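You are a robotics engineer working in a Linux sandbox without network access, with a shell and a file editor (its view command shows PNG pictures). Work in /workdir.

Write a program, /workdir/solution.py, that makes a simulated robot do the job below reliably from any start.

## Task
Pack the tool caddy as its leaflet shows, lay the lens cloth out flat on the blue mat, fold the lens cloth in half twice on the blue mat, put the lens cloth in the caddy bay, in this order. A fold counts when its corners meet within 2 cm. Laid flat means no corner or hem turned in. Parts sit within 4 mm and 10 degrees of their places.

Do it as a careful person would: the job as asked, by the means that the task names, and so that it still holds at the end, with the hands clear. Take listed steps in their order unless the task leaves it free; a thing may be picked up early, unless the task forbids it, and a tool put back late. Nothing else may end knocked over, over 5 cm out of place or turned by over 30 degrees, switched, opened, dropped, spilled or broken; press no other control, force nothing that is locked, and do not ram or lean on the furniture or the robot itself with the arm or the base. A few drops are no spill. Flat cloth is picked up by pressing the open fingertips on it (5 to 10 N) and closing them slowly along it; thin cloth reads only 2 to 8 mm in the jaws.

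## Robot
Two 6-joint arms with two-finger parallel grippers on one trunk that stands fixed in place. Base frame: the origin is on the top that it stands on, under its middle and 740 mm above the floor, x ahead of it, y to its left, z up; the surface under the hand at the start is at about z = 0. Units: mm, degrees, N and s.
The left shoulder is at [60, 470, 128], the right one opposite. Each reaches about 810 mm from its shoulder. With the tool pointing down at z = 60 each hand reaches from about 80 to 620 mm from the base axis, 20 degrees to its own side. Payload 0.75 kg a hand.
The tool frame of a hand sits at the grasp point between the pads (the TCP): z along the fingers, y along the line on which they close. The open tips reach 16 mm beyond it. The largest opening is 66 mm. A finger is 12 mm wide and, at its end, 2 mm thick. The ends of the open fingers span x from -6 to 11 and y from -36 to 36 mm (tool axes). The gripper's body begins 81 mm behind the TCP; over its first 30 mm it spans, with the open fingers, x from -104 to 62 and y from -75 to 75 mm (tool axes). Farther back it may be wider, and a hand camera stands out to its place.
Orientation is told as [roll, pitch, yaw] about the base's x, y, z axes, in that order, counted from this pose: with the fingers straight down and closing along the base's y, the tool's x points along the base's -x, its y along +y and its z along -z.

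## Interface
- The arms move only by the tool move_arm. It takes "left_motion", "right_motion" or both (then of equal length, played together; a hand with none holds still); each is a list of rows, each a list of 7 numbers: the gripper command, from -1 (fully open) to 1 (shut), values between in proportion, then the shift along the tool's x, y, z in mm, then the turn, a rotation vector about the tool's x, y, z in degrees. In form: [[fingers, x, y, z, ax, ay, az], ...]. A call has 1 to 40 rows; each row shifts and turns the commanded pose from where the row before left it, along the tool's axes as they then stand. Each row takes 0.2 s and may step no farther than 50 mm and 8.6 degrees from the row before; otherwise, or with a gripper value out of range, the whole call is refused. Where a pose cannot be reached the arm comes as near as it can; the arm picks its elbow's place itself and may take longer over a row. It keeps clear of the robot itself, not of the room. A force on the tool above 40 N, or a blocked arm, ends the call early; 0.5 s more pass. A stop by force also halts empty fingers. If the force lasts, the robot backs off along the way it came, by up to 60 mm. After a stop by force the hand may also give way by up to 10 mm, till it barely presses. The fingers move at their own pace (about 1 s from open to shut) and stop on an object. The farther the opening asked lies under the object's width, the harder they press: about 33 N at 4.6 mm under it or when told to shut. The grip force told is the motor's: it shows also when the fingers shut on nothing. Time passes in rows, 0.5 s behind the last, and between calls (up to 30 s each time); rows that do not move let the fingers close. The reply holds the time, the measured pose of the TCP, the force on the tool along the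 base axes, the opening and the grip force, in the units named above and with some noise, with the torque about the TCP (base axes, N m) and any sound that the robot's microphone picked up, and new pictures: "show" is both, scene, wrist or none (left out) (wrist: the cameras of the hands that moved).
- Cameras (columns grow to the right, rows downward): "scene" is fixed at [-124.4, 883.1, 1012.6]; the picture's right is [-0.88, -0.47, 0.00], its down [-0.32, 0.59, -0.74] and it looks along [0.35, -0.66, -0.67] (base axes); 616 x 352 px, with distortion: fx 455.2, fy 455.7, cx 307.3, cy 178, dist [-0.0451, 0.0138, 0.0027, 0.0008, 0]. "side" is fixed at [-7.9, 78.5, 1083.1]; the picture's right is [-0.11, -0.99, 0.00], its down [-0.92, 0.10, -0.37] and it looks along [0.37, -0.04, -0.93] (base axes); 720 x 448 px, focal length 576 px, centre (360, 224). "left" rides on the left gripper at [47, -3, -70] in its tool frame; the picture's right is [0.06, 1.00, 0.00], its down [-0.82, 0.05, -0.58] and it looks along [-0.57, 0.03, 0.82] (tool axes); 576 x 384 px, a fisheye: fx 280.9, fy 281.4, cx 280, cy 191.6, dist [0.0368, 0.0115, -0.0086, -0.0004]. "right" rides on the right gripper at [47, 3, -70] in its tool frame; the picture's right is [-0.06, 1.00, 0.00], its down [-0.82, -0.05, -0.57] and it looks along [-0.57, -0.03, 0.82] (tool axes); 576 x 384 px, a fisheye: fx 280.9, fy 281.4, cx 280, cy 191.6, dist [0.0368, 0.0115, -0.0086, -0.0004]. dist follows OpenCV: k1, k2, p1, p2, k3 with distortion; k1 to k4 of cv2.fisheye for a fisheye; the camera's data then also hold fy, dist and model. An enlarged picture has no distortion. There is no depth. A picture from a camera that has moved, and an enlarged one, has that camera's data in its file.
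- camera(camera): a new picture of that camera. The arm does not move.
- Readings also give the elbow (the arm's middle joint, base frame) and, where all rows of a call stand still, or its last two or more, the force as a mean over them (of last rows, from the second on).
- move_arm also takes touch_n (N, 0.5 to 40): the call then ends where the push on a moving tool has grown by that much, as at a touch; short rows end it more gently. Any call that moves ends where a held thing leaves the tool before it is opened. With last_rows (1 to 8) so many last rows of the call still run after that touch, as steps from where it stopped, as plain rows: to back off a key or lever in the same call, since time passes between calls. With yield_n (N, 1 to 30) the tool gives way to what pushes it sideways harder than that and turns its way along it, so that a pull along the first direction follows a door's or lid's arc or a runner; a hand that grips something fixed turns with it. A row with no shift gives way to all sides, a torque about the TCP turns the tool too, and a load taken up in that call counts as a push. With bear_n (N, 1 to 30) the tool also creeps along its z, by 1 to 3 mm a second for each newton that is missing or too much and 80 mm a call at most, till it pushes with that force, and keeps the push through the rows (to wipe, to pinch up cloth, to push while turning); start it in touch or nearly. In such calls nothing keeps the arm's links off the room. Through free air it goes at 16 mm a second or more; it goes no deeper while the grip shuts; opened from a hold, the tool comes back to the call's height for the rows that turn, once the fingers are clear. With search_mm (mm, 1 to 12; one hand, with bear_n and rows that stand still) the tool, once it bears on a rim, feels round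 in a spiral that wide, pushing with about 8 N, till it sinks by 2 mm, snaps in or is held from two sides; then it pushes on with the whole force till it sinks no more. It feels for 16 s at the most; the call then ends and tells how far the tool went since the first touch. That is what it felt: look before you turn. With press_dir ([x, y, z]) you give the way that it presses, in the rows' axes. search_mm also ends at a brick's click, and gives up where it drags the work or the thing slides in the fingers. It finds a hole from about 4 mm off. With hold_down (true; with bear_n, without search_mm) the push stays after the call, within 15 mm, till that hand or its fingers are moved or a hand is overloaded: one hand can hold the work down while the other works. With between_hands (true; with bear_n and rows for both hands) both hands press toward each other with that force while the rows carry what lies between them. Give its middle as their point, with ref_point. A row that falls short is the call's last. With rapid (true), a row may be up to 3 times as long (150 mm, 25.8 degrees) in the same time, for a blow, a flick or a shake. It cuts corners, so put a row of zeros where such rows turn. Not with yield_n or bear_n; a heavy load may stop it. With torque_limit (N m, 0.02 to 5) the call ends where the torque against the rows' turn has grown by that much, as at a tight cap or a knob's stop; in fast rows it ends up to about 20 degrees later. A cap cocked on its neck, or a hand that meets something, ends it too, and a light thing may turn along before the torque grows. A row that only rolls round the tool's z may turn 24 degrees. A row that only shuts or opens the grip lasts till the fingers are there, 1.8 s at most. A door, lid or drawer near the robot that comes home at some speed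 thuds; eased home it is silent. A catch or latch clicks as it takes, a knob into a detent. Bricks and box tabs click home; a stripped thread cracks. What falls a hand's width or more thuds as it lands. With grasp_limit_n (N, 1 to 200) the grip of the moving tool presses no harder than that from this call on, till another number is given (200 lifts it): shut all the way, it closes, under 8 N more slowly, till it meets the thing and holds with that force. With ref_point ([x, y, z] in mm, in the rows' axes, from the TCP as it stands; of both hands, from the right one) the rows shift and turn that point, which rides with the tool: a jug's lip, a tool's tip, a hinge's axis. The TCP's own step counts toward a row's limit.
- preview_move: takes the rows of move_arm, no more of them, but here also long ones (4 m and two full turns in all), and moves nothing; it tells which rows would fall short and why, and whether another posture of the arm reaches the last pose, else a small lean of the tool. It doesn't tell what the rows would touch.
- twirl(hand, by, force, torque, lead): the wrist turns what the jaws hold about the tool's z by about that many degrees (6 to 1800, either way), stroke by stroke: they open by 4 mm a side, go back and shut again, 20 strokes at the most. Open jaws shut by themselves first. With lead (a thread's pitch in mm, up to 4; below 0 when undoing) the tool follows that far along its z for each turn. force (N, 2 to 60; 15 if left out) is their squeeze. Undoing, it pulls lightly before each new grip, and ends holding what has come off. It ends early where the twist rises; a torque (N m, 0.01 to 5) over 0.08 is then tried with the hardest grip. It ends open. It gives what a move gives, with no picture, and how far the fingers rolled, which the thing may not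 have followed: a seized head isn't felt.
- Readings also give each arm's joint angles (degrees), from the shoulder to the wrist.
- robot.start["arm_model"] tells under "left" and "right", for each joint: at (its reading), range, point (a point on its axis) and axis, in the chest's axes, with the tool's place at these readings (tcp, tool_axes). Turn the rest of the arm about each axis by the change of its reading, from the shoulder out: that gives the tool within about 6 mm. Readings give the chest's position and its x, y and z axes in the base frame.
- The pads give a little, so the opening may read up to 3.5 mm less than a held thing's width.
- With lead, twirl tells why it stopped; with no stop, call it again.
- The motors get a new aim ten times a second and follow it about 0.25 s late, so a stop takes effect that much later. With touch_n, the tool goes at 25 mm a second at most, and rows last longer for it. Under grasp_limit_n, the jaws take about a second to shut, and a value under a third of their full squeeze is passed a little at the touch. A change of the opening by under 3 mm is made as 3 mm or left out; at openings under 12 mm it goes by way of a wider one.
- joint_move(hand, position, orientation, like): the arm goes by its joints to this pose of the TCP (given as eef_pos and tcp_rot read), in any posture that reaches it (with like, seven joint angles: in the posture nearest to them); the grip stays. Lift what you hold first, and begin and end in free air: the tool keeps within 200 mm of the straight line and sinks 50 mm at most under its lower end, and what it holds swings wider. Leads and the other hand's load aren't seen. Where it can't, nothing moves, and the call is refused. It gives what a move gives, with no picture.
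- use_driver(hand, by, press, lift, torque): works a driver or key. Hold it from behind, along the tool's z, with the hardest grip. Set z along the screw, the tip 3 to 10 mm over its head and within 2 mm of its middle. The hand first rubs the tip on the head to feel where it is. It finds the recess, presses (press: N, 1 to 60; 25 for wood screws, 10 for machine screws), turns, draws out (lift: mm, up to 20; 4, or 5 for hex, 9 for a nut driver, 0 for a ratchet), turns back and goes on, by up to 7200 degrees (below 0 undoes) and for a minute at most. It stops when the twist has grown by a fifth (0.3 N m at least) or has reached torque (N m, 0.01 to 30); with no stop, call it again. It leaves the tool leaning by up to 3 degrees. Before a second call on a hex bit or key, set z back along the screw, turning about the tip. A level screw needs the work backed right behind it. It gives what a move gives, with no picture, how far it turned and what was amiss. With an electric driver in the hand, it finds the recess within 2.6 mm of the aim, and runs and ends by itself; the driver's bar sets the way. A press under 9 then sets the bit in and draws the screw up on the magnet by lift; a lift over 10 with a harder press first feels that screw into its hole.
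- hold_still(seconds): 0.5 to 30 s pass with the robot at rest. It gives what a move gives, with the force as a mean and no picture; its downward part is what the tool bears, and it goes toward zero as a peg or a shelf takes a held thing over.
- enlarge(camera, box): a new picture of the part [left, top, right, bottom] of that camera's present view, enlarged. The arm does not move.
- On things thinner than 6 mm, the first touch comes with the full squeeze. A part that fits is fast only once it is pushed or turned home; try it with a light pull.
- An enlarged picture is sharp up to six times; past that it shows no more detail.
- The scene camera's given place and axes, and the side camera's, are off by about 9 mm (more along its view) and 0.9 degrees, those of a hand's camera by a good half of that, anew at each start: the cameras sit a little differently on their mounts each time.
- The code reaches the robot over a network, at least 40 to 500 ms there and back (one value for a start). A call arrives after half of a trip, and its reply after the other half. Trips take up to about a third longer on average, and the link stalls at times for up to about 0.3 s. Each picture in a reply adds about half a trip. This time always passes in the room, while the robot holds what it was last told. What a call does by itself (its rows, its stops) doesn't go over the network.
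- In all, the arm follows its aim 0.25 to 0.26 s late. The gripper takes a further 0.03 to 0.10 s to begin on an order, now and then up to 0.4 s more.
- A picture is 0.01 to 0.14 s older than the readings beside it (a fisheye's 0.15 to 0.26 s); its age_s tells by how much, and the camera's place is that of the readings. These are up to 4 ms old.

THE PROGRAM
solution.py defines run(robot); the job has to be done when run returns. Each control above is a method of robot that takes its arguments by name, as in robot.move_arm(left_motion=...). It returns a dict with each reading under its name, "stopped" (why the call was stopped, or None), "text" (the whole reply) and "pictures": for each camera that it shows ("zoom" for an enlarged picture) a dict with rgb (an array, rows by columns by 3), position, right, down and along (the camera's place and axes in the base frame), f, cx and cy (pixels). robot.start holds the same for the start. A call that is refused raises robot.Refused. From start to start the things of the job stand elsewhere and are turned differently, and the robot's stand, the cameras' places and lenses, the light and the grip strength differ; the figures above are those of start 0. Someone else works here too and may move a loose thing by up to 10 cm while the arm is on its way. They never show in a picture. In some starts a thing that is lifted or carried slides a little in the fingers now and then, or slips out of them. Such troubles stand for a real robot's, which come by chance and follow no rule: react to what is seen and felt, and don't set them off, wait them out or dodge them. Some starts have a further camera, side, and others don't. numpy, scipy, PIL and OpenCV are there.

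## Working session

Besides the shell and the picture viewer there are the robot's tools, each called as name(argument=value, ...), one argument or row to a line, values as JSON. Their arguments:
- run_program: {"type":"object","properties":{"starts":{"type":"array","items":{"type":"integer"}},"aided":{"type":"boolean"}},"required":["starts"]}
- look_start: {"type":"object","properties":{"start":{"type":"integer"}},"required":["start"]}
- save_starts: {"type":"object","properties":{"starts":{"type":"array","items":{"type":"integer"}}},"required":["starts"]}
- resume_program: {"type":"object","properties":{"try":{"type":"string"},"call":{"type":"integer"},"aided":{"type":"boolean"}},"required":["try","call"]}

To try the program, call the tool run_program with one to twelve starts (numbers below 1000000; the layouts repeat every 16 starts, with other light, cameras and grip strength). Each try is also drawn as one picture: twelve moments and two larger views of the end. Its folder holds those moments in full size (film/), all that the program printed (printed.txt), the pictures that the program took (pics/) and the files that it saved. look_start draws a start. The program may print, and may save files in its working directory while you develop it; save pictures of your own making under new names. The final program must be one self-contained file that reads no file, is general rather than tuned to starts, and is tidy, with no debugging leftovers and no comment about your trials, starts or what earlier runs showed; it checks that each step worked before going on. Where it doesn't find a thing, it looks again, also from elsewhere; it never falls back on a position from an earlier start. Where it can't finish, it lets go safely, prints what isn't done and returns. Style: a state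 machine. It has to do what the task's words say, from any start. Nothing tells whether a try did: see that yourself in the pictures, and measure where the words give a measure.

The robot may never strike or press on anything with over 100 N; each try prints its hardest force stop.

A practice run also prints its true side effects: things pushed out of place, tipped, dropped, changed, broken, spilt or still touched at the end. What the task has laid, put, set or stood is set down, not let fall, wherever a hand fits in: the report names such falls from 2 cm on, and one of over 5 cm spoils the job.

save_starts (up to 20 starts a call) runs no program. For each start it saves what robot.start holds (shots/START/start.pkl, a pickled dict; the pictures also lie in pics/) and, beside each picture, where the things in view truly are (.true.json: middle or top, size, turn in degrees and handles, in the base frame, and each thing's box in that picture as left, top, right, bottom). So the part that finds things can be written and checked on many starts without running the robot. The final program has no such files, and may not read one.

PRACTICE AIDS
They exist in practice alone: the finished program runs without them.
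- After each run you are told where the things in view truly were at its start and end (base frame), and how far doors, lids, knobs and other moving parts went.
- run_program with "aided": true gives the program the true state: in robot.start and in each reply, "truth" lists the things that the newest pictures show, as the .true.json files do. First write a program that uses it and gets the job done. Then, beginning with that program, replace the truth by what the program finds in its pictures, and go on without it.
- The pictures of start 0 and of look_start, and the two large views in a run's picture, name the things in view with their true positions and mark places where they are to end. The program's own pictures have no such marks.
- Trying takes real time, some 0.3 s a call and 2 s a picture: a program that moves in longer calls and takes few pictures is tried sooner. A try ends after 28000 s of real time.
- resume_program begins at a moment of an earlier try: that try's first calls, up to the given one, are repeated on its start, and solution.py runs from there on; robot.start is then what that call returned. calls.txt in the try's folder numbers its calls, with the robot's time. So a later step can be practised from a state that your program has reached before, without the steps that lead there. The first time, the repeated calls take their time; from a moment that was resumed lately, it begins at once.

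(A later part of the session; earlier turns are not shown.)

```bash
cd /workdir && cat src/a_geometry.py src/b_vision.py
```

```text
"""Packs the tool caddy, lays out and folds the lens cloth, and puts it in the caddy bay.

Lengths are in mm and angles in degrees. A pose is a 4 x 4 matrix, in the base frame unless
its name says otherwise.
"""

import copy
import itertools
from dataclasses import dataclass

import cv2
import numpy as np
from scipy.spatial import ConvexHull
from scipy.spatial.transform import Rotation


class Failed(Exception):
    """A step cannot be finished."""


# ---------------------------------------------------------------- geometry

UP = np.array([0.0, 0.0, 1.0])
POINTING_DOWN = np.diag([-1.0, 1.0, -1.0])


def turn(vector):
    """Rotation matrix of a rotation vector."""
    return cv2.Rodrigues(np.radians(np.asarray(vector, float)))[0]


def turn_vector(matrix):
    """Rotation vector of a rotation matrix or of a pose."""
    return Rotation.from_matrix(matrix[:3, :3]).as_rotvec(degrees=True)


def about_y(angle):
    c, s = np.cos(np.radians(angle)), np.sin(np.radians(angle))
    return np.array([[c, 0.0, s], [0.0, 1.0, 0.0], [-s, 0.0, c]])


def about_z(angle):
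    c, s = np.cos(np.radians(angle)), np.sin(np.radians(angle))
    return np.array([[c, -s, 0.0], [s, c, 0.0], [0.0, 0.0, 1.0]])


def frame(position=(0, 0, 0), rotation=None):
    pose = np.eye(4)
    pose[:3, 3] = position
    if rotation is not None:
        pose[:3, :3] = rotation
    return pose


def upright(x, y, yaw=0.0, z=0.0):
    return frame((x, y, z), about_z(yaw))


def inverse(pose):
    return frame(-pose[:3, :3].T @ pose[:3, 3], pose[:3, :3].T)


def apply(pose, points):
    return np.asarray(points, float) @ pose[:3, :3].T + pose[:3, 3]


def step(six):
    """Pose of a shift and a rotation vector."""
    return frame(six[:3], turn(six[3:]))


def step_between(start, end):
    """Shift and rotation vector, in the axes of start, that lead to end."""
    change = inverse(start) @ end
    return np.r_[change[:3, 3], turn_vector(change)]


def moved(pose, shift):
    return frame(pose[:3, 3] + shift, pose[:3, :3])


def raised(pose, height):
    return moved(pose, height * UP)


def unit(vectors):
    vectors = np.asarray(vectors, float)
    return vectors / np.maximum(np.linalg.norm(vectors, axis=-1, keepdims=True), 1e-9)


def heading(vector):
    return np.degrees(np.arctan2(vector[1], vector[0]))


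def yaw_of(pose):
    return heading(pose[:3, 0])


def tilt_of(pose):
    return np.degrees(np.arccos(np.clip(pose[2, 2], -1, 1)))


def wrap(angle, period=360.0):
    return (angle + period / 2) % period - period / 2


def grid(*axes):
    """All combinations of the given values, one to a row."""
    return np.stack(np.meshgrid(*axes, indexing="ij"), -1).reshape(-1, len(axes)).astype(float)


def span(reach, spacing):
    """Evenly spaced values from -reach to reach, zero among them."""
    count = int(round(reach / spacing))
    return np.arange(-count, count + 1) * float(spacing)


def hand_pose(position, yaw, lean=(0.0, 0.0)):
    """Tool pose with the fingers down, turned by yaw, then leaning toward the vector lean."""
    return frame(position, turn((lean[1], -lean[0], 0)) @ about_z(yaw) @ POINTING_DOWN)


class Solid:
    """A convex body: its face planes, and points along its edges."""

    def __init__(self, corners, spacing=2.5):
        hull = ConvexHull(np.asarray(corners, float))
        self.corners = hull.points[hull.vertices]
        self.planes = np.unique(hull.equations.round(6), axis=0)
        normals = hull.equations[:, :3]
        samples = []
        for face, neighbours in enumerate(hull.neighbors):
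            for slot, other in enumerate(neighbours):
                if other < face or normals[face] @ normals[other] > 0.9999:
                    continue
                a, b = hull.points[np.delete(hull.simplices[face], slot)]
                count = max(1, int(np.linalg.norm(b - a) / spacing))
                for share in (np.arange(count) + 0.5) / count:
                    samples.append((a + share * (b - a), unit(b - a), normals[face], normals[other]))
        self.points, self.tangents, self.normals_a, self.normals_b = np.swapaxes(samples, 0, 1)
        self.creases = (self.normals_a * self.normals_b).sum(1) < 0.5

    def placed(self, pose):
        """The same body, carried from its own axes to a pose."""
        other, rotation = copy.copy(self), pose[:3, :3]
        other.corners, other.points = apply(pose, self.corners), apply(pose, self.points)
        other.tangents, other.normals_a, other.normals_b = (
            vectors @ rotation.T for vectors in (self.tangents, self.normals_a, self.normals_b))
        normals = self.planes[:, :3] @ rotation.T
        other.planes = np.c_[normals, self.planes[:, 3] - normals @ pose[:3, 3]]
        return other

    def edges(self, eye):
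        """Points and tangents of the outline and of the creases that face the eye."""
        sight = unit(eye - self.points)
        a, b = (sight * self.normals_a).sum(1), (sight * self.normals_b).sum(1)
        seen = (a * b < 0) | (self.creases & (np.minimum(a, b) > 0.1))
        return self.points[seen], self.tangents[seen]

    def entry(self, eye, points, margin=0.0):
        """Share of the way from the eye to each point at which the body is met, or inf."""
        depth = self.planes[:, :3] @ eye + self.planes[:, 3] - margin
        rate = (points - eye) @ self.planes[:, :3].T
        share = -depth / np.where(np.abs(rate) < 1e-9, 1e-9, rate)
        first = np.where(rate <= -1e-9, share, 0.0).max(1)
        last = np.where(rate > -1e-9, share, np.inf).min(1)
        return np.where(first < last, first, np.inf)

    def hides(self, eye, points, margin=0.0):
        return self.entry(eye, points, margin) < 1

    def distance(self, points):
        """Distance of points from the body, never overstated; below zero inside."""
        return (points @ self.planes[:, :3].T + self.planes[:, 3]).max(1)


def ring(radius, height, sides=36):
    angles = np.radians((np.arange(sides) + 0.5) * 360 / sides)
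    return np.c_[radius * np.cos(angles), radius * np.sin(angles), np.full(sides, height)]


def drum(*levels):
    """Round body through the given (radius, height) levels."""
    return Solid(np.vstack([ring(radius, height) for radius, height in levels]))


def block(xs, ys, zs, spacing=2.5):
    return Solid(grid(xs, ys, zs), spacing)


def clearance(points, solids):
    """Least distance between any of the points and any of the solids."""
    return min((solid.distance(points).min() for solid in solids), default=np.inf)


# ---------------------------------------------------------------- pictures

HUES = {"red": (338, 369), "orange": (9, 34), "yellow": (37, 68), "green": (90, 178),
        "blue": (195, 243), "purple": (250, 300)}


def sample(image, pixels):
    """Bilinear values of an image at an array of (column, row) places."""
    pixels = np.asarray(pixels, np.float32)
    flat = pixels.reshape(-1, 2)
    width = 1024
    flat = np.vstack([flat, np.zeros((width - len(flat) % width, 2), np.float32)])
    values = cv2.remap(image, flat.reshape(-1, width, 2), None, cv2.INTER_LINEAR,
                       borderMode=cv2.BORDER_REPLICATE)
    values = values.reshape((-1,) + image.shape[2:])[:pixels.size // 2]
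    return values.reshape(pixels.shape[:-1] + image.shape[2:])


def ramp(values, low, high):
    return np.clip((values - low) / (high - low), 0, 1).astype(np.float32)


class Picture:
    """A hand camera's picture with the hand's state when it was taken."""

    def __init__(self, data, side, joints, opening, tool, camera):
        self.side, self.joints, self.opening = side, joints, opening
        self.tool, self.camera = tool, camera
        self.focal = np.array([data["f"], data.get("fy", data["f"])])
        self.centre = np.array([data["cx"], data["cy"]])
        self.bend = np.r_[np.asarray(data["dist"], float)[3::-1], 1.0]
        self.size = np.array(data["rgb"].shape[1::-1])
        self.rgb = self._balanced(cv2.GaussianBlur(data["rgb"].astype(np.float32), (0, 0), 0.7))
        self.contrast = 16 * np.sqrt(self.rgb)
        self.hue, self.saturation, self.value = cv2.split(cv2.cvtColor(self.rgb, cv2.COLOR_RGB2HSV))

    @staticmethod
    def _balanced(rgb):
        """Takes out the colour cast, so that the grey top comes out grey."""
        pixels = rgb[::4, ::4].reshape(-1, 3) + 1
        pixels = pixels[(pixels.min(1) > 45) & (pixels.max(1) < 240)]
        gain = np.ones(3, np.float32)
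        for limit in (0.3, 0.15):
            shown = pixels * gain
            grey = pixels[shown.min(1) > (1 - limit) * shown.max(1)]
            if len(grey) > 200:
                gain = 1 / np.median(grey / grey.mean(1, keepdims=True), axis=0)
        return rgb * gain

    def colour(self, name):
        """How surely each pixel has the named colour, from 0 to 1."""
        low, high = HUES[name]
        inside = (high - low) / 2 - np.abs(wrap(self.hue - (low + high) / 2))
        return ramp(inside, -2, 2) * ramp(self.saturation, 0.18, 0.32) * ramp(self.value, 18, 34)

    def pixels(self, local):
        """Pixels of points given in the camera's axes."""
        radius = np.hypot(local[..., 0], local[..., 1]) + 1e-9
        angle = np.minimum(np.arctan2(radius, local[..., 2]), 1.5)
        stretch = angle * np.polyval(self.bend, angle ** 2) / radius
        return local[..., :2] * stretch[..., None] * self.focal + self.centre

    def project(self, points):
        return self.pixels(apply(inverse(self.camera), points))

    def on_plane(self, pixels, height):
        """Places at the given height that the pixels show."""
        offset = (np.asarray(pixels, float) - self.centre) / self.focal
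        radius = np.linalg.norm(offset, axis=-1, keepdims=True) + 1e-9
        angle = radius.copy()
        for _ in range(4):
            angle = radius / np.polyval(self.bend, angle ** 2)
        rays = np.concatenate([offset / radius * np.sin(angle), np.cos(angle)], -1)
        rays = rays @ self.camera[:3, :3].T
        eye = self.camera[:3, 3]
        return eye + rays * (height - eye[2]) / np.minimum(rays[..., 2:], -0.05)

    def within(self, pixels, border=4):
        inside = (pixels > border).all(-1) & (pixels < self.size - 1 - border).all(-1)
        return inside & (np.linalg.norm((pixels - self.centre) / self.focal, axis=-1) < 1.08)

    def shows(self, points, margin=2.5):
        """Whether points are in the picture and not behind the hand's own fingers."""
        points = np.asarray(points, float)
        seen = self.within(self.project(points))
        to_tool = inverse(self.tool)
        eye, local = apply(to_tool, self.camera[:3, 3]), apply(to_tool, points[seen])
        free = np.ones(len(local), bool)
        for sign in (-1, 1):
            flip, shift = np.array([1, sign, 1]), np.array([0, self.opening / 2, 0])
            for solid in FINGER:
                free &= ~solid.hides(eye * flip - shift, local * flip - shift, margin)
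        seen[seen] = free
        return seen

    def find_edges(self, pixels, normals, reach):
        """Distance along each normal to the likeliest edge within reach, and its strength."""
        offsets = span(reach + 1.5, 0.5)
        line = pixels[:, None] + offsets[:, None] * normals[:, None]
        along = 1.2 * normals[:, None, ::-1] * (-1, 1)
        profile = sum(sample(self.contrast, line + k * along) for k in (-1, 0, 1)) / 3
        slope = np.linalg.norm(profile[:, 4:] - profile[:, :-4], axis=2)
        before, here, after = slope[:, :-2], slope[:, 1:-1], slope[:, 2:]
        offsets = offsets[3:-3]
        merit = np.sqrt(here) * np.exp(-0.5 * (offsets / (0.7 * reach)) ** 2)
        merit *= (here > before) & (here >= after)
        pick = np.arange(len(pixels)), merit.argmax(1)
        curve = np.minimum(before[pick] - 2 * here[pick] + after[pick], -1e-6)
        fine = np.clip(0.25 * (before[pick] - after[pick]) / curve, -0.25, 0.25)
        return offsets[pick[1]] + fine, here[pick] * (merit[pick] > 0)


@dataclass
class Fit:
    pose: np.ndarray        # of the thing, with the camera where it is believed to be
    change: np.ndarray      # from the expected pose, in the thing's own axes
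    spread: np.ndarray      # covariance of that change
    matches: int            # edge points that lie on the model
    share: float            # their share of the points that were in view


def fit_edges(picture, edges, expected, spread, start=None, reaches=(6, 4, 3, 2, 2), masked=None):
    """Aligns a model with the edges in a picture, near the pose that is expected.

    edges(eye) gives the model's visible points and tangents in its own axes; masked(points)
    tells which base-frame points cannot be seen.
    """
    change = np.zeros(6) if start is None else step_between(expected, start)
    prior = np.linalg.inv(spread)
    to_camera = inverse(picture.camera) @ expected
    information, matches, share = prior, 0, 0.0
    for reach in reaches:
        local = to_camera @ step(change)
        points, tangents = edges(inverse(local)[:3, 3])
        pixels = picture.pixels(apply(local, points))
        seen = picture.within(pixels, reach + 2)
        if masked:
            seen &= ~masked(apply(picture.camera @ local, points))
        if seen.sum() < 8:
            break
        points, pixels = points[seen], pixels[seen]
        along = picture.pixels(apply(local, points + 0.2 * tangents[seen])) - pixels
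        normals = unit(along[:, ::-1] * (-1, 1))
        offsets, strength = picture.find_edges(pixels, normals, reach)
        found = pixels + offsets[:, None] * normals
        trust = ramp(strength, 4, 14)

        def misfit(six):
            return ((picture.pixels(apply(to_camera @ step(six), points)) - found) * normals).sum(1)

        errors = misfit(change)
        slopes = np.stack([(misfit(change + 0.01 * axis) - errors) / 0.01 for axis in np.eye(6)], 1)
        for scale in (reach / 2, reach / 3, reach / 4, reach / 5):
            weights = trust / (1 + (errors / scale) ** 2) / max(1.0, reach / 2.5) ** 2
            information = prior + slopes.T @ (slopes * weights[:, None])
            update = -np.linalg.solve(information, slopes.T @ (weights * errors) + prior @ change)
            change, errors = change + update, errors + slopes @ update
        matches = int(((np.abs(errors) < 0.8) & (trust > 0.3)).sum())
        share = matches / len(errors)
    return Fit(expected @ step(change), change, np.linalg.inv(information), matches, share)


def best_pose(picture, poses, marks):
    """The pose under which marked points best cover their maps, and its mean score.

    marks is a list of (points in the thing's axes, map of the picture, weight).
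    """
    local = inverse(picture.camera) @ np.asarray(poses)
    total = np.zeros(len(local))
    for points, image, weight in marks:
        if len(points):
            seen = points @ np.swapaxes(local[:, :3, :3], 1, 2) + local[:, None, :3, 3]
            total += weight * sample(image, picture.pixels(seen)).mean(1)
    best = int(total.argmax())
    return poses[best], total[best] / sum(max(weight, 0) for _, _, weight in marks)


def steps(sixes):
    """Poses of many shifts and rotation vectors."""
    poses = np.tile(np.eye(4), (len(sixes), 1, 1))
    poses[:, :3, :3] = Rotation.from_rotvec(sixes[:, 3:], degrees=True).as_matrix()
    poses[:, :3, 3] = sixes[:, :3]
    return poses


def search(picture, pose, spread, marks, count=1500, rounds=4):
    """Looks round a pose, as far as its covariance allows, for the best cover of the marks."""
    draws = np.random.default_rng(0).standard_normal((rounds, count, 6))
    draws[:, 0] = 0
    root = np.linalg.cholesky(spread)
    score = 0.0
    for number, draw in enumerate(draws):
        pose, score = best_pose(picture, pose @ steps(draw @ root.T * 0.45 ** number), marks)
    return pose, score


def blurred(image, pixels):
    return cv2.GaussianBlur(image, (0, 0), pixels)
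```

```bash
cd /workdir && cat src/c_robot.py
```

```text
# ---------------------------------------------------------------- the robot

UPPER_ARM, FOREARM, HAND_LENGTH, ELBOW_OFFSET = 305.9, 300.0, 199.7, 11.22
JOINT_LOW = np.array([-170.0, -100.0, 15.0, -80.0, 8.0, -168.0])
JOINT_HIGH = np.array([170.0, 68.0, 172.0, 80.0, 123.0, 168.0])
WIDEST = 66.0
CAMERA_PLACE = np.array([47.0, 0.0, -70.0])

# A finger in tool axes, with y counted outward from its gripping face.
TIP = np.array([3.9, 0.0, 15.0])
TIP_NEAR, TIP_FAR = np.array([8.86, 1.62, 15.0]), np.array([-1.03, -0.1, 15.0])
RISE_NEAR, RISE_FAR = np.array([0.2, 0.446, -1.0]), np.array([-0.363, 0.103, -1.0])
FINGER = [
    Solid([(near[0] if a else far[0], near[1] if b else far[1], near[2])
           for near, far in ((TIP_NEAR + d * RISE_NEAR, TIP_FAR + d * RISE_FAR) for d in (0, 80))
           for a in (0, 1) for b in (0, 1)]),
    Solid(np.vstack([grid((-20, 19), (6, 27), (-35,)), grid((-26, 29), (7, 33), (-47,)),
                     grid((-30, 29), (9, 40), (-65,)), grid((-30, 20), (9, 42), (-81,))])),
]
# The rest of the hand: the fingers' rail, the block on its back, the camera and the wrist.
HAND_BOXES = (((-25, 25), (-75, 75), (-108, -81)), ((-104, -20), (-27, 27), (-135, -81)),
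              ((30, 62), (-17, 17), (-100, -64)), ((-32, 32), (-36, 36), (-215, -100)))
HAND = [block(*box, spacing=500) for box in HAND_BOXES]
HAND_POINTS = np.vstack([grid(*(np.linspace(a, b, int((b - a) / 15) + 2) for a, b in box)) for box in HAND_BOXES])


def finger_frames(opening):
    return [frame((0, sign * opening / 2, 0), np.diag([1.0, sign, 1.0])) for sign in (-1, 1)]


def hand_points(tool, opening):
    """Points all over a hand at a pose."""
    fingers = [apply(place, solid.points[::2]) for place in finger_frames(opening) for solid in FINGER]
    return apply(tool, np.vstack(fingers + [HAND_POINTS]))


def hand_solids(tool, opening):
    fingers = [solid.placed(tool @ place) for place in finger_frames(opening) for solid in FINGER]
    return fingers + [solid.placed(tool) for solid in HAND]


def gaze(target, distance, yaw, ahead=0.0, aside=0.0, slant=42.0):
    """Tool pose from which the hand's camera sees a target, slant degrees off the fingers' line.

    The fingers lean by ahead toward where the camera looks, and by aside to the left of that.
    """
    rotation = hand_pose((0, 0, 0), yaw, about_z(yaw) @ (ahead, aside, 0))[:3, :3]
    sight = about_y(-slant)[:, 2]
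    return frame(target - rotation @ (distance * sight + CAMERA_PLACE), rotation)


def forward(shoulder, joints, lengths=(UPPER_ARM, FOREARM)):
    """Tool pose at the six joint angles, from the waist to the wrist's twist."""
    waist = about_z(joints[0])
    forearm = waist @ about_y(joints[1] + joints[2])
    hand = forearm @ about_z(joints[3]) @ about_y(joints[4]) @ about_z(joints[5])
    elbow = shoulder + lengths[0] * (waist @ about_y(joints[1] + ELBOW_OFFSET))[:, 2]
    return frame(elbow + lengths[1] * forearm[:, 2] + HAND_LENGTH * hand[:, 2], hand)


def backward(shoulder, pose, lengths=(UPPER_ARM, FOREARM)):
    """Joint angles for a tool pose, elbow up. Out of reach, the arm is stretched toward it."""
    wrist = pose[:3, 3] - HAND_LENGTH * pose[:3, 2] - shoulder
    reach = np.linalg.norm(wrist)
    slope = np.degrees(np.arctan2(np.hypot(wrist[0], wrist[1]), wrist[2]))
    upper, fore = (np.degrees(np.arccos(np.clip((a * a + reach ** 2 - b * b) / (2 * a * reach), -1, 1)))
                   for a, b in (lengths, lengths[::-1]))
    hand = (about_z(heading(wrist)) @ about_y(slope + fore)).T @ pose[:3, :3]
    return np.array([heading(wrist), slope - upper - ELBOW_OFFSET, upper + fore + ELBOW_OFFSET,
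                     heading(hand[:, 2]), tilt_of(hand), heading((-hand[2, 0], hand[2, 1]))])


def loads(joints):
    """Rough torque of the arm's own weight on each joint, in N m."""
    upper, fore = np.radians([joints[1] + ELBOW_OFFSET, joints[1] + joints[2]])
    roll, pitch = np.radians(joints[3:5])
    hand = np.sin(fore) * np.cos(pitch) + np.cos(fore) * np.cos(roll) * np.sin(pitch)
    elbow = 3.5 * np.sin(fore) + 0.7 * hand
    on_pitch = np.sin(fore) * np.cos(roll) * np.cos(pitch) + np.cos(fore) * np.sin(pitch)
    on_roll = -np.sin(fore) * np.sin(roll) * np.sin(pitch)
    return np.array([0, elbow + 6.3 * np.sin(upper), elbow, 0.7 * on_roll, 0.7 * on_pitch, 0])


class Calibration:
    """Kalman filter over what the readings leave out, and over the places of caddy and mat.

    An arm's errors are its joint offsets, the shift and tilt of its foot, the shift and turn of
    its camera's mount, the sag of its joints under load, and the lengths of its two links.
    """

    ARM_GUESS = np.r_[np.zeros(20), -0.45, -0.48, 0.0, 0.4, 1.0]
    ARM_SPREAD = np.r_[1.0, 0.7, 0.7, 2.5, 2.5, 3.0, 5, 5, 2, 0.3, 0.3, 5, 5, 5, 0.45, 0.45, 0.45,
                       0.001, 0.05, 0.1, 0.3, 0.3, 0.001, 1.0, 1.0]
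    WOBBLE = np.array([0.4, 0.4, 0.4, 0.1, 0.1, 0.1])

    def __init__(self, start):
        size = len(self.ARM_SPREAD)
        self.part = {"right": slice(0, size), "left": slice(size, 2 * size),
                     "caddy": slice(2 * size, 2 * size + 3), "mat": slice(2 * size + 3, 2 * size + 6)}
        self.state = np.r_[self.ARM_GUESS, self.ARM_GUESS, np.zeros(6)]
        self.covariance = np.diag(np.r_[self.ARM_SPREAD, self.ARM_SPREAD, np.ones(6)] ** 2)
        self.shoulder, self.mount = {}, {}
        for side in ("left", "right"):
            self.shoulder[side] = np.add(start["arm_model"][side]["point"][1], start["chest position"])
            data = start["pictures"][side]
            axes = Rotation.from_matrix(np.c_[data["right"], data["down"], data["along"]])
            self.mount[side] = inverse(read_pose(start, side)) @ frame(data["position"], axes.as_matrix())

    def _arm(self, side, state=None):
        errors = (self.state if state is None else state)[self.part[side]]
        foot = frame(self.shoulder[side] + errors[6:9], turn(np.r_[errors[9:11], 0]))
        return errors[:6], errors[17:23], foot, errors[23:25] + (UPPER_ARM, FOREARM)

    def tool(self, side, joints, state=None):
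        """Where the tool truly is when the joints read so."""
        offsets, sag, foot, lengths = self._arm(side, state)
        return foot @ forward(0.0, joints + offsets + sag * loads(joints + offsets), lengths)

    def joints(self, side, tool):
        """What the joints must read for the tool to truly be at a pose."""
        offsets, sag, foot, lengths = self._arm(side)
        joints = backward(0.0, inverse(foot) @ tool, lengths)
        return joints - sag * loads(joints) - offsets

    def camera_in_tool(self, side, state=None):
        errors = (self.state if state is None else state)[self.part[side]]
        return frame(self.mount[side][:3, 3] + errors[11:14], turn(errors[14:17]) @ self.mount[side][:3, :3])

    def place(self, name, state=None):
        return upright(*(self.state if state is None else state)[self.part[name]])

    def put(self, name, pose, spread=(12.0, 12.0, 3.0)):
        """Forgets where a thing was and takes it to be near a pose."""
        part = self.part[name]
        self.state[part] = pose[0, 3], pose[1, 3], yaw_of(pose)
        self.covariance[part, :] = self.covariance[:, part] = 0
        self.covariance[part, part] = np.diag(np.square(spread))

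    def refresh(self, picture):
        picture.tool = self.tool(picture.side, picture.joints)
        picture.camera = picture.tool @ self.camera_in_tool(picture.side)

    def expect(self, picture, thing):
        """Expected pose of a thing in a picture, its covariance, and its slopes to the state.

        The thing is "caddy", "mat", "fingers", or a pose that is taken as exact.
        """
        self.refresh(picture)

        def seen(state, wobble=np.zeros(6)):
            mount = self.camera_in_tool(picture.side, state)
            if isinstance(thing, str) and thing == "fingers":
                return inverse(mount @ step(0.1 * wobble))
            target = self.place(thing, state) if isinstance(thing, str) else thing
            return inverse(self.tool(picture.side, picture.joints, state) @ step(wobble) @ mount) @ target

        now = seen(self.state)
        slopes = np.stack([step_between(now, seen(self.state + 0.01 * axis)) / 0.01
                           for axis in np.eye(len(self.state))], 1)
        noise = np.stack([step_between(now, seen(self.state, axis)) for axis in np.diag(self.WOBBLE)], 1)
        return picture.camera @ now, slopes @ self.covariance @ slopes.T + noise @ noise.T, slopes

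    def learn(self, fit, spread, slopes):
        gain = self.covariance @ slopes.T @ np.linalg.inv(spread)
        self.state = self.state + gain @ fit.change
        self.covariance = self.covariance - gain @ (spread - fit.spread) @ gain.T


def read_pose(reply, side):
    rotation = Rotation.from_euler("xyz", reply[side + "_tcp_rot"], degrees=True).as_matrix()
    return frame(reply[side + "_eef_pos"], rotation @ POINTING_DOWN)


class Friction:
    """How far each joint's command must lead it to move it, either way. Learnt on the go."""

    BASE = np.array([[-0.11, -0.68, -0.2, -0.1, -0.22, -0.1], [0.11, 0.26, 0.08, 0.1, 0.24, 0.1]])
    PER_LOAD = np.array([[0, -0.25, -0.18, 0, 0, 0], [0, -0.07, 0.0, 0, 0, 0]])

    def __init__(self):
        self.learnt = np.zeros((2, 6))

    def lead(self, joints, ways):
        """Leads for joints that turn down (-1), rest (0) or turn up (1)."""
        down, up = self.BASE + self.PER_LOAD * loads(joints) + self.learnt
        return (up + down) / 2 + ways * np.maximum(up - down, 0) / 2

    def learn(self, wanted, reached, ways):
        for row, way in enumerate((-1, 1)):
            self.learnt[row] += 0.2 * (ways == way) * np.clip(wanted - reached, -0.4, 0.4)
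        self.learnt = np.clip(self.learnt, -1.2, 1.2)


class Arm:
    """One arm, moved in true poses."""

    def __init__(self, robot, calibration, side):
        self.robot, self.calibration, self.side = robot, calibration, side
        self.shoulder = calibration.shoulder[side]
        self.friction = Friction()
        self.grip = -1.0
        self.read(robot.start)
        self.lose_aim()

    def read(self, reply):
        self.joints = backward(self.shoulder, read_pose(reply, self.side))
        self.opening = reply[self.side + "_grip_width"]
        self.squeeze = reply[self.side + "_grip_force"]
        self.force = np.array(reply.get(self.side + "_mean force") or reply[self.side + "_force"])

    @property
    def pose(self):
        return self.calibration.tool(self.side, self.joints)

    @property
    def tip(self):
        return apply(self.pose, TIP)

    @property
    def solids(self):
        return hand_solids(self.pose, self.opening)

    def reaches(self, pose):
        joints = self.calibration.joints(self.side, pose)
        return bool((joints >= JOINT_LOW).all() and (joints <= JOINT_HIGH).all())

    def set_opening(self, width):
        self.grip = float(np.clip(1 - 2 * width / WIDEST, -1, 1))

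    def lose_aim(self):
        """After a stop, the arm's command is only known to be near where the arm is."""
        self.aim, self.lost = self.joints.copy(), True

    def reset_aim(self):
        """Gives the arm a known command again."""
        aim = self.joints + self.friction.lead(self.joints, 0)
        pose = forward(self.shoulder, aim)
        angles = Rotation.from_matrix(pose[:3, :3] @ POINTING_DOWN).as_euler("xyz", degrees=True)
        try:
            reply = self.robot.joint_move(hand=self.side, position=pose[:3, 3].tolist(), orientation=angles.tolist())
        except self.robot.Refused:
            return
        self.read(reply)
        self.aim, self.lost = aim, bool(reply["stopped"])

    def _polar(self, pose):
        """Bearing, radius, height, lean and twist of a pose, as seen from the shoulder."""
        offset = pose[:3, 3] - self.shoulder
        hand = about_z(-heading(offset)) @ pose[:3, :3]
        axis = np.cross(-UP, hand[:, 2])
        lean = unit(axis) * np.degrees(np.arctan2(np.linalg.norm(axis), -hand[2, 2]))
        twist = yaw_of(POINTING_DOWN @ turn(-lean) @ hand)
        twist += 360 * round((self.calibration.joints(self.side, pose)[5] - twist) / 360)
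        return np.r_[heading(offset), np.hypot(*offset[:2]), offset[2], lean, twist]

    def line(self, start, end, pace, swing=False, count=None):
        """Poses from start to end, pace apart: straight, or swinging round the shoulder."""
        a, b = self._polar(start), self._polar(end)
        length = max(np.linalg.norm(end[:3, 3] - start[:3, 3]), swing * abs(b[0] - a[0]) * 5)
        turning = np.linalg.norm(b[3:] - a[3:]) + abs(b[0] - a[0]) * swing
        poses = []
        for share in np.linspace(0, 1, (count or int(max(length / pace, turning / 7)) + 1) + 1)[1:]:
            c = a + share * (b - a)
            position = self.shoulder + about_z(c[0]) @ (c[1], 0, c[2])
            if not swing:
                position = start[:3, 3] + share * (end[:3, 3] - start[:3, 3])
            bearing = about_z(heading(position - self.shoulder))
            poses.append(frame(position, bearing @ turn(c[3:6]) @ POINTING_DOWN @ about_z(c[6])))
        return poses

    def through(self, poses, pace, swing=False):
        corners = [self.pose] + list(poses)
        return [pose for a, b in zip(corners, corners[1:]) for pose in self.line(a, b, pace, swing)]

    @property
    def stiffness(self):
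        """Force in N with which the tool presses for each mm that it is sent into the table."""
        return min(5.0, 3.5e5 / np.sum((self.pose[:2, 3] - self.shoulder[:2]) ** 2))

    def aims(self, poses, relax=True):
        """Joint commands that lead the arm along the poses; relaxed, it ends without any lead."""
        anchor, ways, aims = self.joints.copy(), np.zeros(6), []
        for pose in poses:
            joints = np.clip(self.calibration.joints(self.side, pose), JOINT_LOW - 2, JOINT_HIGH + 2)
            turning = np.abs(joints - anchor) > 0.04
            ways = np.where(turning, np.sign(joints - anchor), ways)
            anchor = np.where(turning, joints, anchor)
            aims.append(joints + self.friction.lead(joints, ways))
        self.wanted = joints, ways
        return aims + [aims[-1]] * 2 + [joints + self.friction.lead(joints, 0 if relax else ways)]

    def row(self, start, end):
        return step_between(forward(self.shoulder, start), forward(self.shoulder, end))

    def picture(self, reply):
        tool = self.pose
        return Picture(reply["pictures"][self.side], self.side, self.joints, self.opening, tool,
                       tool @ self.calibration.camera_in_tool(self.side))


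class Body:
    """Both arms, and the calls that move them."""

    def __init__(self, robot):
        self.robot = robot
        self.calibration = Calibration(robot.start)
        self.left, self.right = (Arm(robot, self.calibration, side) for side in ("left", "right"))
        self.reply = robot.start

    def play(self, aims, look=False, grips=None, **options):
        """Plays joint commands, a list for each arm, together. Tells whether they ran through."""
        count = max(map(len, aims.values()))
        rows = {arm: [] for arm in aims}
        last = {arm: arm.aim for arm in aims}
        for index in range(count):
            goal = {arm: path[min(index, len(path) - 1)] for arm, path in aims.items()}
            sizes = [np.linalg.norm(arm.row(last[arm], goal[arm]).reshape(2, 3), axis=1) for arm in aims]
            pieces = int(np.max(np.array(sizes) / (45.0, 8.0))) + 1
            for arm in aims:
                if grips and arm in grips:
                    arm.grip = float(grips[arm][min(index, len(grips[arm]) - 1)])
                path = np.linspace(last[arm], goal[arm], pieces + 1)
                rows[arm] += [[arm.grip] + arm.row(a, b).round(5).tolist() for a, b in zip(path, path[1:])]
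            last = goal
        total = len(next(iter(rows.values())))
        for first in range(0, total, 40):
            call = {arm.side + "_motion": rows[arm][first:first + 40] for arm in aims}
            if look and first + 40 >= total:
                call["show"] = "wrist"
            self.take(self.robot.move_arm(**call, **options))
            if self.reply["stopped"] or "out of reach" in self.reply["text"]:
                for arm in aims:
                    arm.lose_aim()
                return False
        for arm in aims:
            arm.aim = last[arm]
        return True

    def take(self, reply):
        self.reply = reply
        self.left.read(reply)
        self.right.read(reply)

    def follow(self, paths, look=False, free=True, **options):
        """Leads each arm along its poses. In free air, the outcome teaches it its friction."""
        for arm in paths:
            if free and arm.lost:
                arm.reset_aim()
        done = self.play({arm: arm.aims(poses, free) for arm, poses in paths.items()}, look, **options)
        for arm in paths:
            if done and free and not arm.lost:
                arm.friction.learn(arm.wanted[0], arm.joints, arm.wanted[1])
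        return done

    def move(self, arm, *poses, pace=25.0, swing=False, **options):
        return self.follow({arm: arm.through(poses, pace, swing)}, **options)

    def settle(self, arm, pose, across=0.5, along=1.0, angle=0.4, tries=6):
        """Corrects the tool's pose in small moves until it is as close as asked."""
        for _ in range(tries + 1):
            shift = pose[:3, 3] - arm.pose[:3, 3]
            twist = np.linalg.norm(step_between(arm.pose, pose)[3:])
            if np.hypot(*shift[:2]) < across and abs(shift[2]) < along and twist < angle:
                return True
            if not self.move(arm, pose, pace=8):
                break
        return False

    def wait(self, arm, rows=1, **options):
        return self.play({arm: [arm.aim] * rows}, **options)

    def look(self, arm):
        """A picture from the arm's camera, with the arm at rest."""
        while arm.side not in self.reply.get("pictures", ()) or self.reply is self.robot.start:
            self.wait(arm, look=True)
        picture = arm.picture(self.reply)
        self.reply = {**self.reply, "pictures": {name: data for name, data in self.reply["pictures"].items()
                                                 if name != arm.side}}
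        return picture
```

```bash
cd /workdir && cat src/d_fixtures.py src/e_workplace.py
```

```text
# ---------------------------------------------------------------- caddy, mat and fingers

# The caddy's axes: x from its middle toward the bay, y to the left, z up from the top it stands on.
FOAM_TOP, POCKET_FLOOR, RIM_TOP = 24.2, 12.6, 27.0
CADDY_HALF = np.array([178.0, 106.0])
BAY_MIDDLE, BAY_HALF, BAY_FLOOR = np.array([90.0, 0.0]), np.array([82.0, 100.0]), 7.0
MAT_HALF, MAT_TOP = 155.0, 2.0


@dataclass
class Pocket:
    middle: tuple
    size: tuple             # one number if round
    colour: str = ""

    def __post_init__(self):
        if len(self.size) == 1:
            angles = np.radians(np.arange(0, 360, 9))
            normals = np.c_[np.cos(angles), np.sin(angles)]
            outline = normals * (self.size[0] - 0.2) / 2
        else:
            outline, normals = rectangle((np.array(self.size) - 0.2) / 2, 3.5)
        self.outline = np.c_[outline + self.middle, np.full(len(outline), FOAM_TOP)]
        self.normals = np.c_[normals, np.zeros(len(normals))]

    def holds(self, points, margin):
        offset = np.abs(points[:, :2] - self.middle)
        if len(self.size) == 1:
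            return np.hypot(*offset.T) < self.size[0] / 2 - margin
        return (offset < np.array(self.size) / 2 - margin).all(1)

    def edges(self, eye, blur):
        """The rim, and the foot of the far wall, where the two are farther apart than blur."""
        sight = eye - self.outline
        wall = -(sight * self.normals).sum(1) / sight[:, 2] * (FOAM_TOP - POCKET_FLOOR)
        foot = self.outline - (FOAM_TOP - POCKET_FLOOR) * UP
        exit_points = foot + (eye - foot) * (FOAM_TOP - POCKET_FLOOR) / (eye[2] - POCKET_FLOOR)
        rim_seen = (wall <= 0) | (wall > blur)
        foot_seen = (wall > blur) & self.holds(exit_points, blur / 2)
        tangents = np.cross(UP, self.normals)
        return (np.vstack([self.outline[rim_seen], foot[foot_seen]]),
                np.vstack([tangents[rim_seen], tangents[foot_seen]]))


def rectangle(half, spacing):
    """Points along a rectangle's sides, and the outward normals there."""
    points, normals = [], []
    for axis, sign in itertools.product((0, 1), (-1, 1)):
        reach = half[1 - axis] - 0.6 * spacing
        for along in np.linspace(-reach, reach, int(2 * reach / spacing) + 1):
            points.append(np.roll((sign * half[axis], along), axis))
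            normals.append(np.roll((sign, 0.0), axis))
    return np.array(points), np.array(normals)


def level(points, height):
    return np.c_[np.asarray(points, float)[:, :2], np.full(len(points), float(height))]


POCKETS = {
    "black spool": Pocket((-29.3, -77.4), (34,)),
    "red spool": Pocket((-29.3, -29.25), (34,), "red"),
    "tip cleaner": Pocket((-29.3, 20.85), (40,)),
    "solder spool": Pocket((-29.3, 74.95), (42,), "blue"),
    "multimeter": Pocket((-97.6, 52.05), (52, 86), "yellow"),
    "left battery": Pocket((-97.6, -10.15), (28, 19), "orange"),
    "right battery": Pocket((-97.6, -41.3), (28, 19), "orange"),
    "flux bottle": Pocket((-97.6, -79.3), (30,)),
    "solder pump": Pocket((-152.85, 22.9), (23, 142.2), "green"),
    "tip pack": Pocket((-152.85, -77.35), (26, 30), "purple"),
}


def caddy_edges(eye, filled=()):
    """Edges of the empty pockets, and where the foam meets the caddy's walls."""
    blur = max(0.013 * eye[2], 1.2)
    parts = [pocket.edges(eye, blur) for name, pocket in POCKETS.items() if name not in filled]
    points, normals = rectangle((88.1, 102.4), 6.0)
    points = level(points + (-85.75, 0), FOAM_TOP)
    facing = ((eye - points)[:, :2] * normals).sum(1) < 0
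    clear_of_corners = (points[:, 0] > -165) | (np.abs(points[:, 1]) < 93)
    seen = facing & clear_of_corners & (normals[:, 0] < 0.5)
    parts.append((points[seen], np.cross(UP, level(normals[seen], 0))))
    return tuple(np.vstack(arrays) for arrays in zip(*parts))


def caddy_marks(picture, blur):
    """Marks for the caddy's orange rim and bay, its grey foam and its coloured pockets."""
    maps = {name: picture.colour(name) for name in HUES}
    orange = blurred(maps["orange"], blur)
    rim, normals = rectangle(CADDY_HALF - 2, 14.0)
    divider = grid((4,), span(90, 15))
    marks = [(level(np.vstack([rim, divider]), RIM_TOP - 1), orange, 3.0),
             (level(grid(span(60, 30), span(80, 40)) + BAY_MIDDLE, BAY_FLOOR), orange, 1.0),
             (level(rim + 14 * normals, 5), orange, -1.0),
             (level(grid((-5, -62, -133), span(90, 20)), FOAM_TOP), blurred(sum(maps.values()), blur), -1.5)]
    for pocket in POCKETS.values():
        if pocket.colour:
            inner = pocket.middle + 0.6 * (pocket.outline[::4, :2] - pocket.middle)
            marks.append((level(inner, FOAM_TOP - 4), blurred(maps[pocket.colour], blur), 0.5))
    return marks


def mat_edges(eye):
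    points, normals = rectangle((MAT_HALF, MAT_HALF), 8.0)
    return level(points, MAT_TOP - 0.3), np.cross(UP, level(normals, 0))


def mat_marks(picture, blur):
    blue = blurred(picture.colour("blue"), blur)
    points, normals = rectangle((MAT_HALF, MAT_HALF), 14.0)
    return [(level(points - 5 * normals, MAT_TOP), blue, 1.0), (level(points + 5 * normals, MAT_TOP), blue, -1.0)]


def finger_outline(opening):
    """Points on the fingers' outlines as the hand's camera sees them, tangents and normals."""
    tip = TIP_NEAR * (1, 0, 1) - TIP_FAR * (1, 0, 1)
    lines = ((TIP_NEAR, RISE_NEAR, np.linspace(2, 24, 23), (1, 0.5, 0.6)),
             (TIP_FAR, RISE_FAR, np.linspace(2, 34, 25), (0, -1, 0)),
             (TIP_FAR, tip / 10, np.linspace(2, 8, 7), (0, -1, 0)))
    rows = [((corner + d * way + (0, opening / 2, 0)) * flip, unit(way) * flip, unit(normal) * flip)
            for corner, way, distances, normal in lines for d in distances
            for flip in np.array([(1, -1, 1), (1, 1, 1)])]
    return np.swapaxes(rows, 0, 1)


def top_view(picture, image, low, high, cell, height=0.0):
    """An image laid on the level at a height, indexed by x and y, and where it could be seen."""
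    xs, ys = (np.arange(low[axis], high[axis], cell) for axis in (0, 1))
    points = level(grid(xs, ys), height)
    values = sample(image, picture.project(points))
    return values.reshape((len(xs), len(ys)) + image.shape[2:]), picture.shows(points).reshape(len(xs), len(ys))


def find_flat(picture, marks, yaws, cell=6.0):
    """Likeliest upright pose of a large marked thing anywhere in front of the robot."""
    low, high, size = np.array([-150.0, -900.0]), np.array([950.0, 900.0]), int(230 / cell)
    views = []
    for points, image, weight in marks:
        view, seen = top_view(picture, image, low, high, cell, points[:, 2].mean())
        views.append(np.where(seen, view, 0.4).astype(np.float32))
    best = (-np.inf, None)
    for yaw in yaws:
        total = 0
        for (points, _, weight), view in zip(marks, views):
            kernel = np.zeros((2 * size + 1, 2 * size + 1), np.float32)
            cells = np.round((points @ about_z(yaw).T)[:, :2] / cell).astype(int) + size
            np.add.at(kernel, tuple(cells.T), weight / len(points))
            total = total + cv2.matchTemplate(view, kernel, cv2.TM_CCORR)
        place = np.unravel_index(total.argmax(), total.shape)
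        if total[place] > best[0]:
            best = (total[place], upright(*(low + (np.array(place) + size) * cell), yaw))
    return best[1]


class Locator:
    """Finds the caddy, the mat and the fingers in pictures, and calibrates the arms by them."""

    def __init__(self, calibration):
        self.calibration = calibration

    def _track(self, picture, name, edges, marks, masked, least):
        expected, spread, slopes = self.calibration.expect(picture, name)
        vagueness = np.sqrt(np.trace(spread[:3, :3]))
        start = expected
        if vagueness > 3:
            start, _ = search(picture, expected, spread, marks(picture, 4.0), rounds=3)
            start, _ = search(picture, start, spread / 16, marks(picture, 1.5), rounds=3)
        fit = fit_edges(picture, edges, expected, spread, start, (8, 6, 4, 3, 2, 2), masked)
        surprise = fit.change @ np.linalg.solve(spread, fit.change)
        self.last = fit, surprise
        if fit.matches < least or fit.share < 0.65 or surprise > 60:
            return None
        self.calibration.learn(fit, spread, slopes)
        picture.tool, picture.camera = (self.calibration.place(name) @ inverse(fit.pose) @ pose
                                        for pose in (picture.tool, picture.camera))
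        return fit

    def caddy(self, picture, filled=(), hidden=None):
        """Fits the caddy. On success the picture's poses become exact with regard to it."""
        def masked(points):
            return ~picture.shows(points) | (hidden(points) if hidden else False)

        return self._track(picture, "caddy", lambda eye: caddy_edges(eye, filled), caddy_marks, masked, 50)

    def mat(self, picture, hidden=None):
        caddy = self.calibration.place("caddy")
        body = Solid(apply(caddy, grid(*zip(-CADDY_HALF, CADDY_HALF), (0, RIM_TOP))), spacing=500)

        def masked(points):
            return (~picture.shows(points) | body.hides(picture.camera[:3, 3], points, 3)
                    | (hidden(points) if hidden else False))

        return self._track(picture, "mat", mat_edges, mat_marks, masked, 25)

    def find_caddy(self, picture, filled=(), hidden=None):
        self.calibration.refresh(picture)
        self.calibration.put("caddy", find_flat(picture, caddy_marks(picture, 3.0), np.arange(-180, 180, 7.5)))
        return self.caddy(picture, filled, hidden)

    def find_mat(self, picture):
        self.calibration.refresh(picture)
        marks = mat_marks(picture, 3.0)
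        marks.append((level(grid(span(120, 30), span(120, 30)), MAT_TOP), marks[0][1], 1.0))
        self.calibration.put("mat", find_flat(picture, marks, np.arange(-45, 45, 5.0)))
        return self.mat(picture)

    def fingers(self, picture):
        """Fits the fingers' outline, seen against the mat, to place the camera on its mount."""
        expected, spread, slopes = self.calibration.expect(picture, "fingers")
        points, tangents, normals = finger_outline(picture.opening)
        blue = picture.colour("blue") * ramp(picture.value, 45, 70)
        start = expected
        for blur, gap, share in ((6, 2.5, 1), (2, 1.0, 1 / 25)):
            image = blurred(blue, blur)
            start, score = search(picture, start, spread * share,
                                  [(points + gap * normals, image, 1.0), (points - gap * normals, image, -1.0)])
        fit = fit_edges(picture, lambda eye: (points, tangents), expected, spread, start)
        self.last = fit, score
        if fit.share < 0.7:
            return None
        self.calibration.learn(fit, spread, slopes)
        return fit


# ---------------------------------------------------------------- getting ready

class Workplace(Body):
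    """The robot at its table: it finds caddy and mat there, and calibrates its arms by them."""

    TRAVEL = 130.0          # the tool passes over everything on the table at this height
    CADDY_VIEWS = ((260, 100, -10, 10), (260, -20, -10, -10), (260, 60, 5, -15), (220, 140, -25, 0),
                   (220, -60, -20, 0), (200, 10, -25, 15))
    MAT_VIEWS = ((380, -40, -20, 0), (330, -100, -15, 10), (330, 20, -15, -10), (300, -60, 0, -15),
                 (300, -140, -25, 0))

    def __init__(self, robot):
        super().__init__(robot)
        self.locator = Locator(self.calibration)

    @property
    def caddy(self):
        return self.calibration.place("caddy")

    @property
    def mat(self):
        return self.calibration.place("mat")

    def travel(self, arm, pose, look=False, pace=40.0, height=TRAVEL):
        """Swings the hand to a pose, over the things on the table."""
        ends = [raised(end, max(0.0, height - end[2, 3])) for end in (arm.pose, pose)]
        path = arm.line(arm.pose, ends[0], pace / 2) + arm.line(*ends, pace, swing=True)
        return self.follow({arm: path + arm.line(ends[1], pose, pace / 2)}, look)

    def park(self, arm):
        self.travel(arm, hand_pose(arm.shoulder * (1, 0.92, 0) + (240, 0, 210), 0))

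    def view(self, arm, pose):
        self.travel(arm, pose, look=True, height=min(self.TRAVEL, max(pose[2, 3], arm.pose[2, 3])))
        return self.look(arm)

    def views(self, arm, poses):
        """Pictures from those of the poses that the arm reaches."""
        return (self.view(arm, pose) for pose in poses if arm.reaches(pose))

    def calibrate_right(self):
        arm = self.right
        sweep = [gaze((330, y, 20), 400, yaw, -15) for y, yaw in ((-140, 50), (-20, 70), (-330, 15), (-140, 100))]
        if not any(self.locator.find_caddy(picture) for picture in self.views(arm, sweep)):
            raise Failed("the caddy was not found")
        pockets = apply(self.caddy, (-85, 0, 20))
        fits = [self.locator.caddy(picture)
                for picture in self.views(arm, [gaze(pockets, *view) for view in self.CADDY_VIEWS])]
        sweep = [gaze((370, y, 0), 420, yaw, -5) for y, yaw in ((140, 70), (200, 90), (40, 50))]
        if not any(self.locator.find_mat(picture) for picture in self.views(arm, sweep)):
            raise Failed("the mat was not found")
        for picture in self.views(arm, [gaze(self.mat[:3, 3], 330, 50, -10)]):
            self.locator.mat(picture)
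        if sum(map(bool, fits)) < 3 or not self.find_fingers(arm):
            raise Failed("the right arm could not be calibrated")

    def calibrate_left(self):
        poses = [gaze(self.mat[:3, 3], *view) for view in self.MAT_VIEWS]
        fits = [self.locator.mat(picture) for picture in self.views(self.left, poses)]
        if sum(map(bool, fits)) < 3 or not self.find_fingers(self.left):
            raise Failed("the left arm could not be calibrated")

    def find_fingers(self, arm):
        """Looks at the fingers against the mat."""
        bearing = heading(self.mat[:3, 3] - arm.shoulder)
        spot = self.mat[:3, 3] - about_z(bearing) @ (60, 0, 0)
        poses = [gaze(spot, 200, bearing, ahead, slant=34) for ahead in range(0, 31, 5)]
        pose = next(filter(arm.reaches, poses), poses[-1])
        fits = []
        for width in (24, WIDEST):
            arm.set_opening(width)
            self.travel(arm, pose, height=pose[2, 3])
            self.wait(arm, 4, look=True)
            fits.append(self.locator.fingers(self.look(arm)))
        return any(fits)

    def get_ready(self):
        self.park(self.left)
        self.calibrate_right()
        self.park(self.right)
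        self.calibrate_left()
        self.park(self.left)
```

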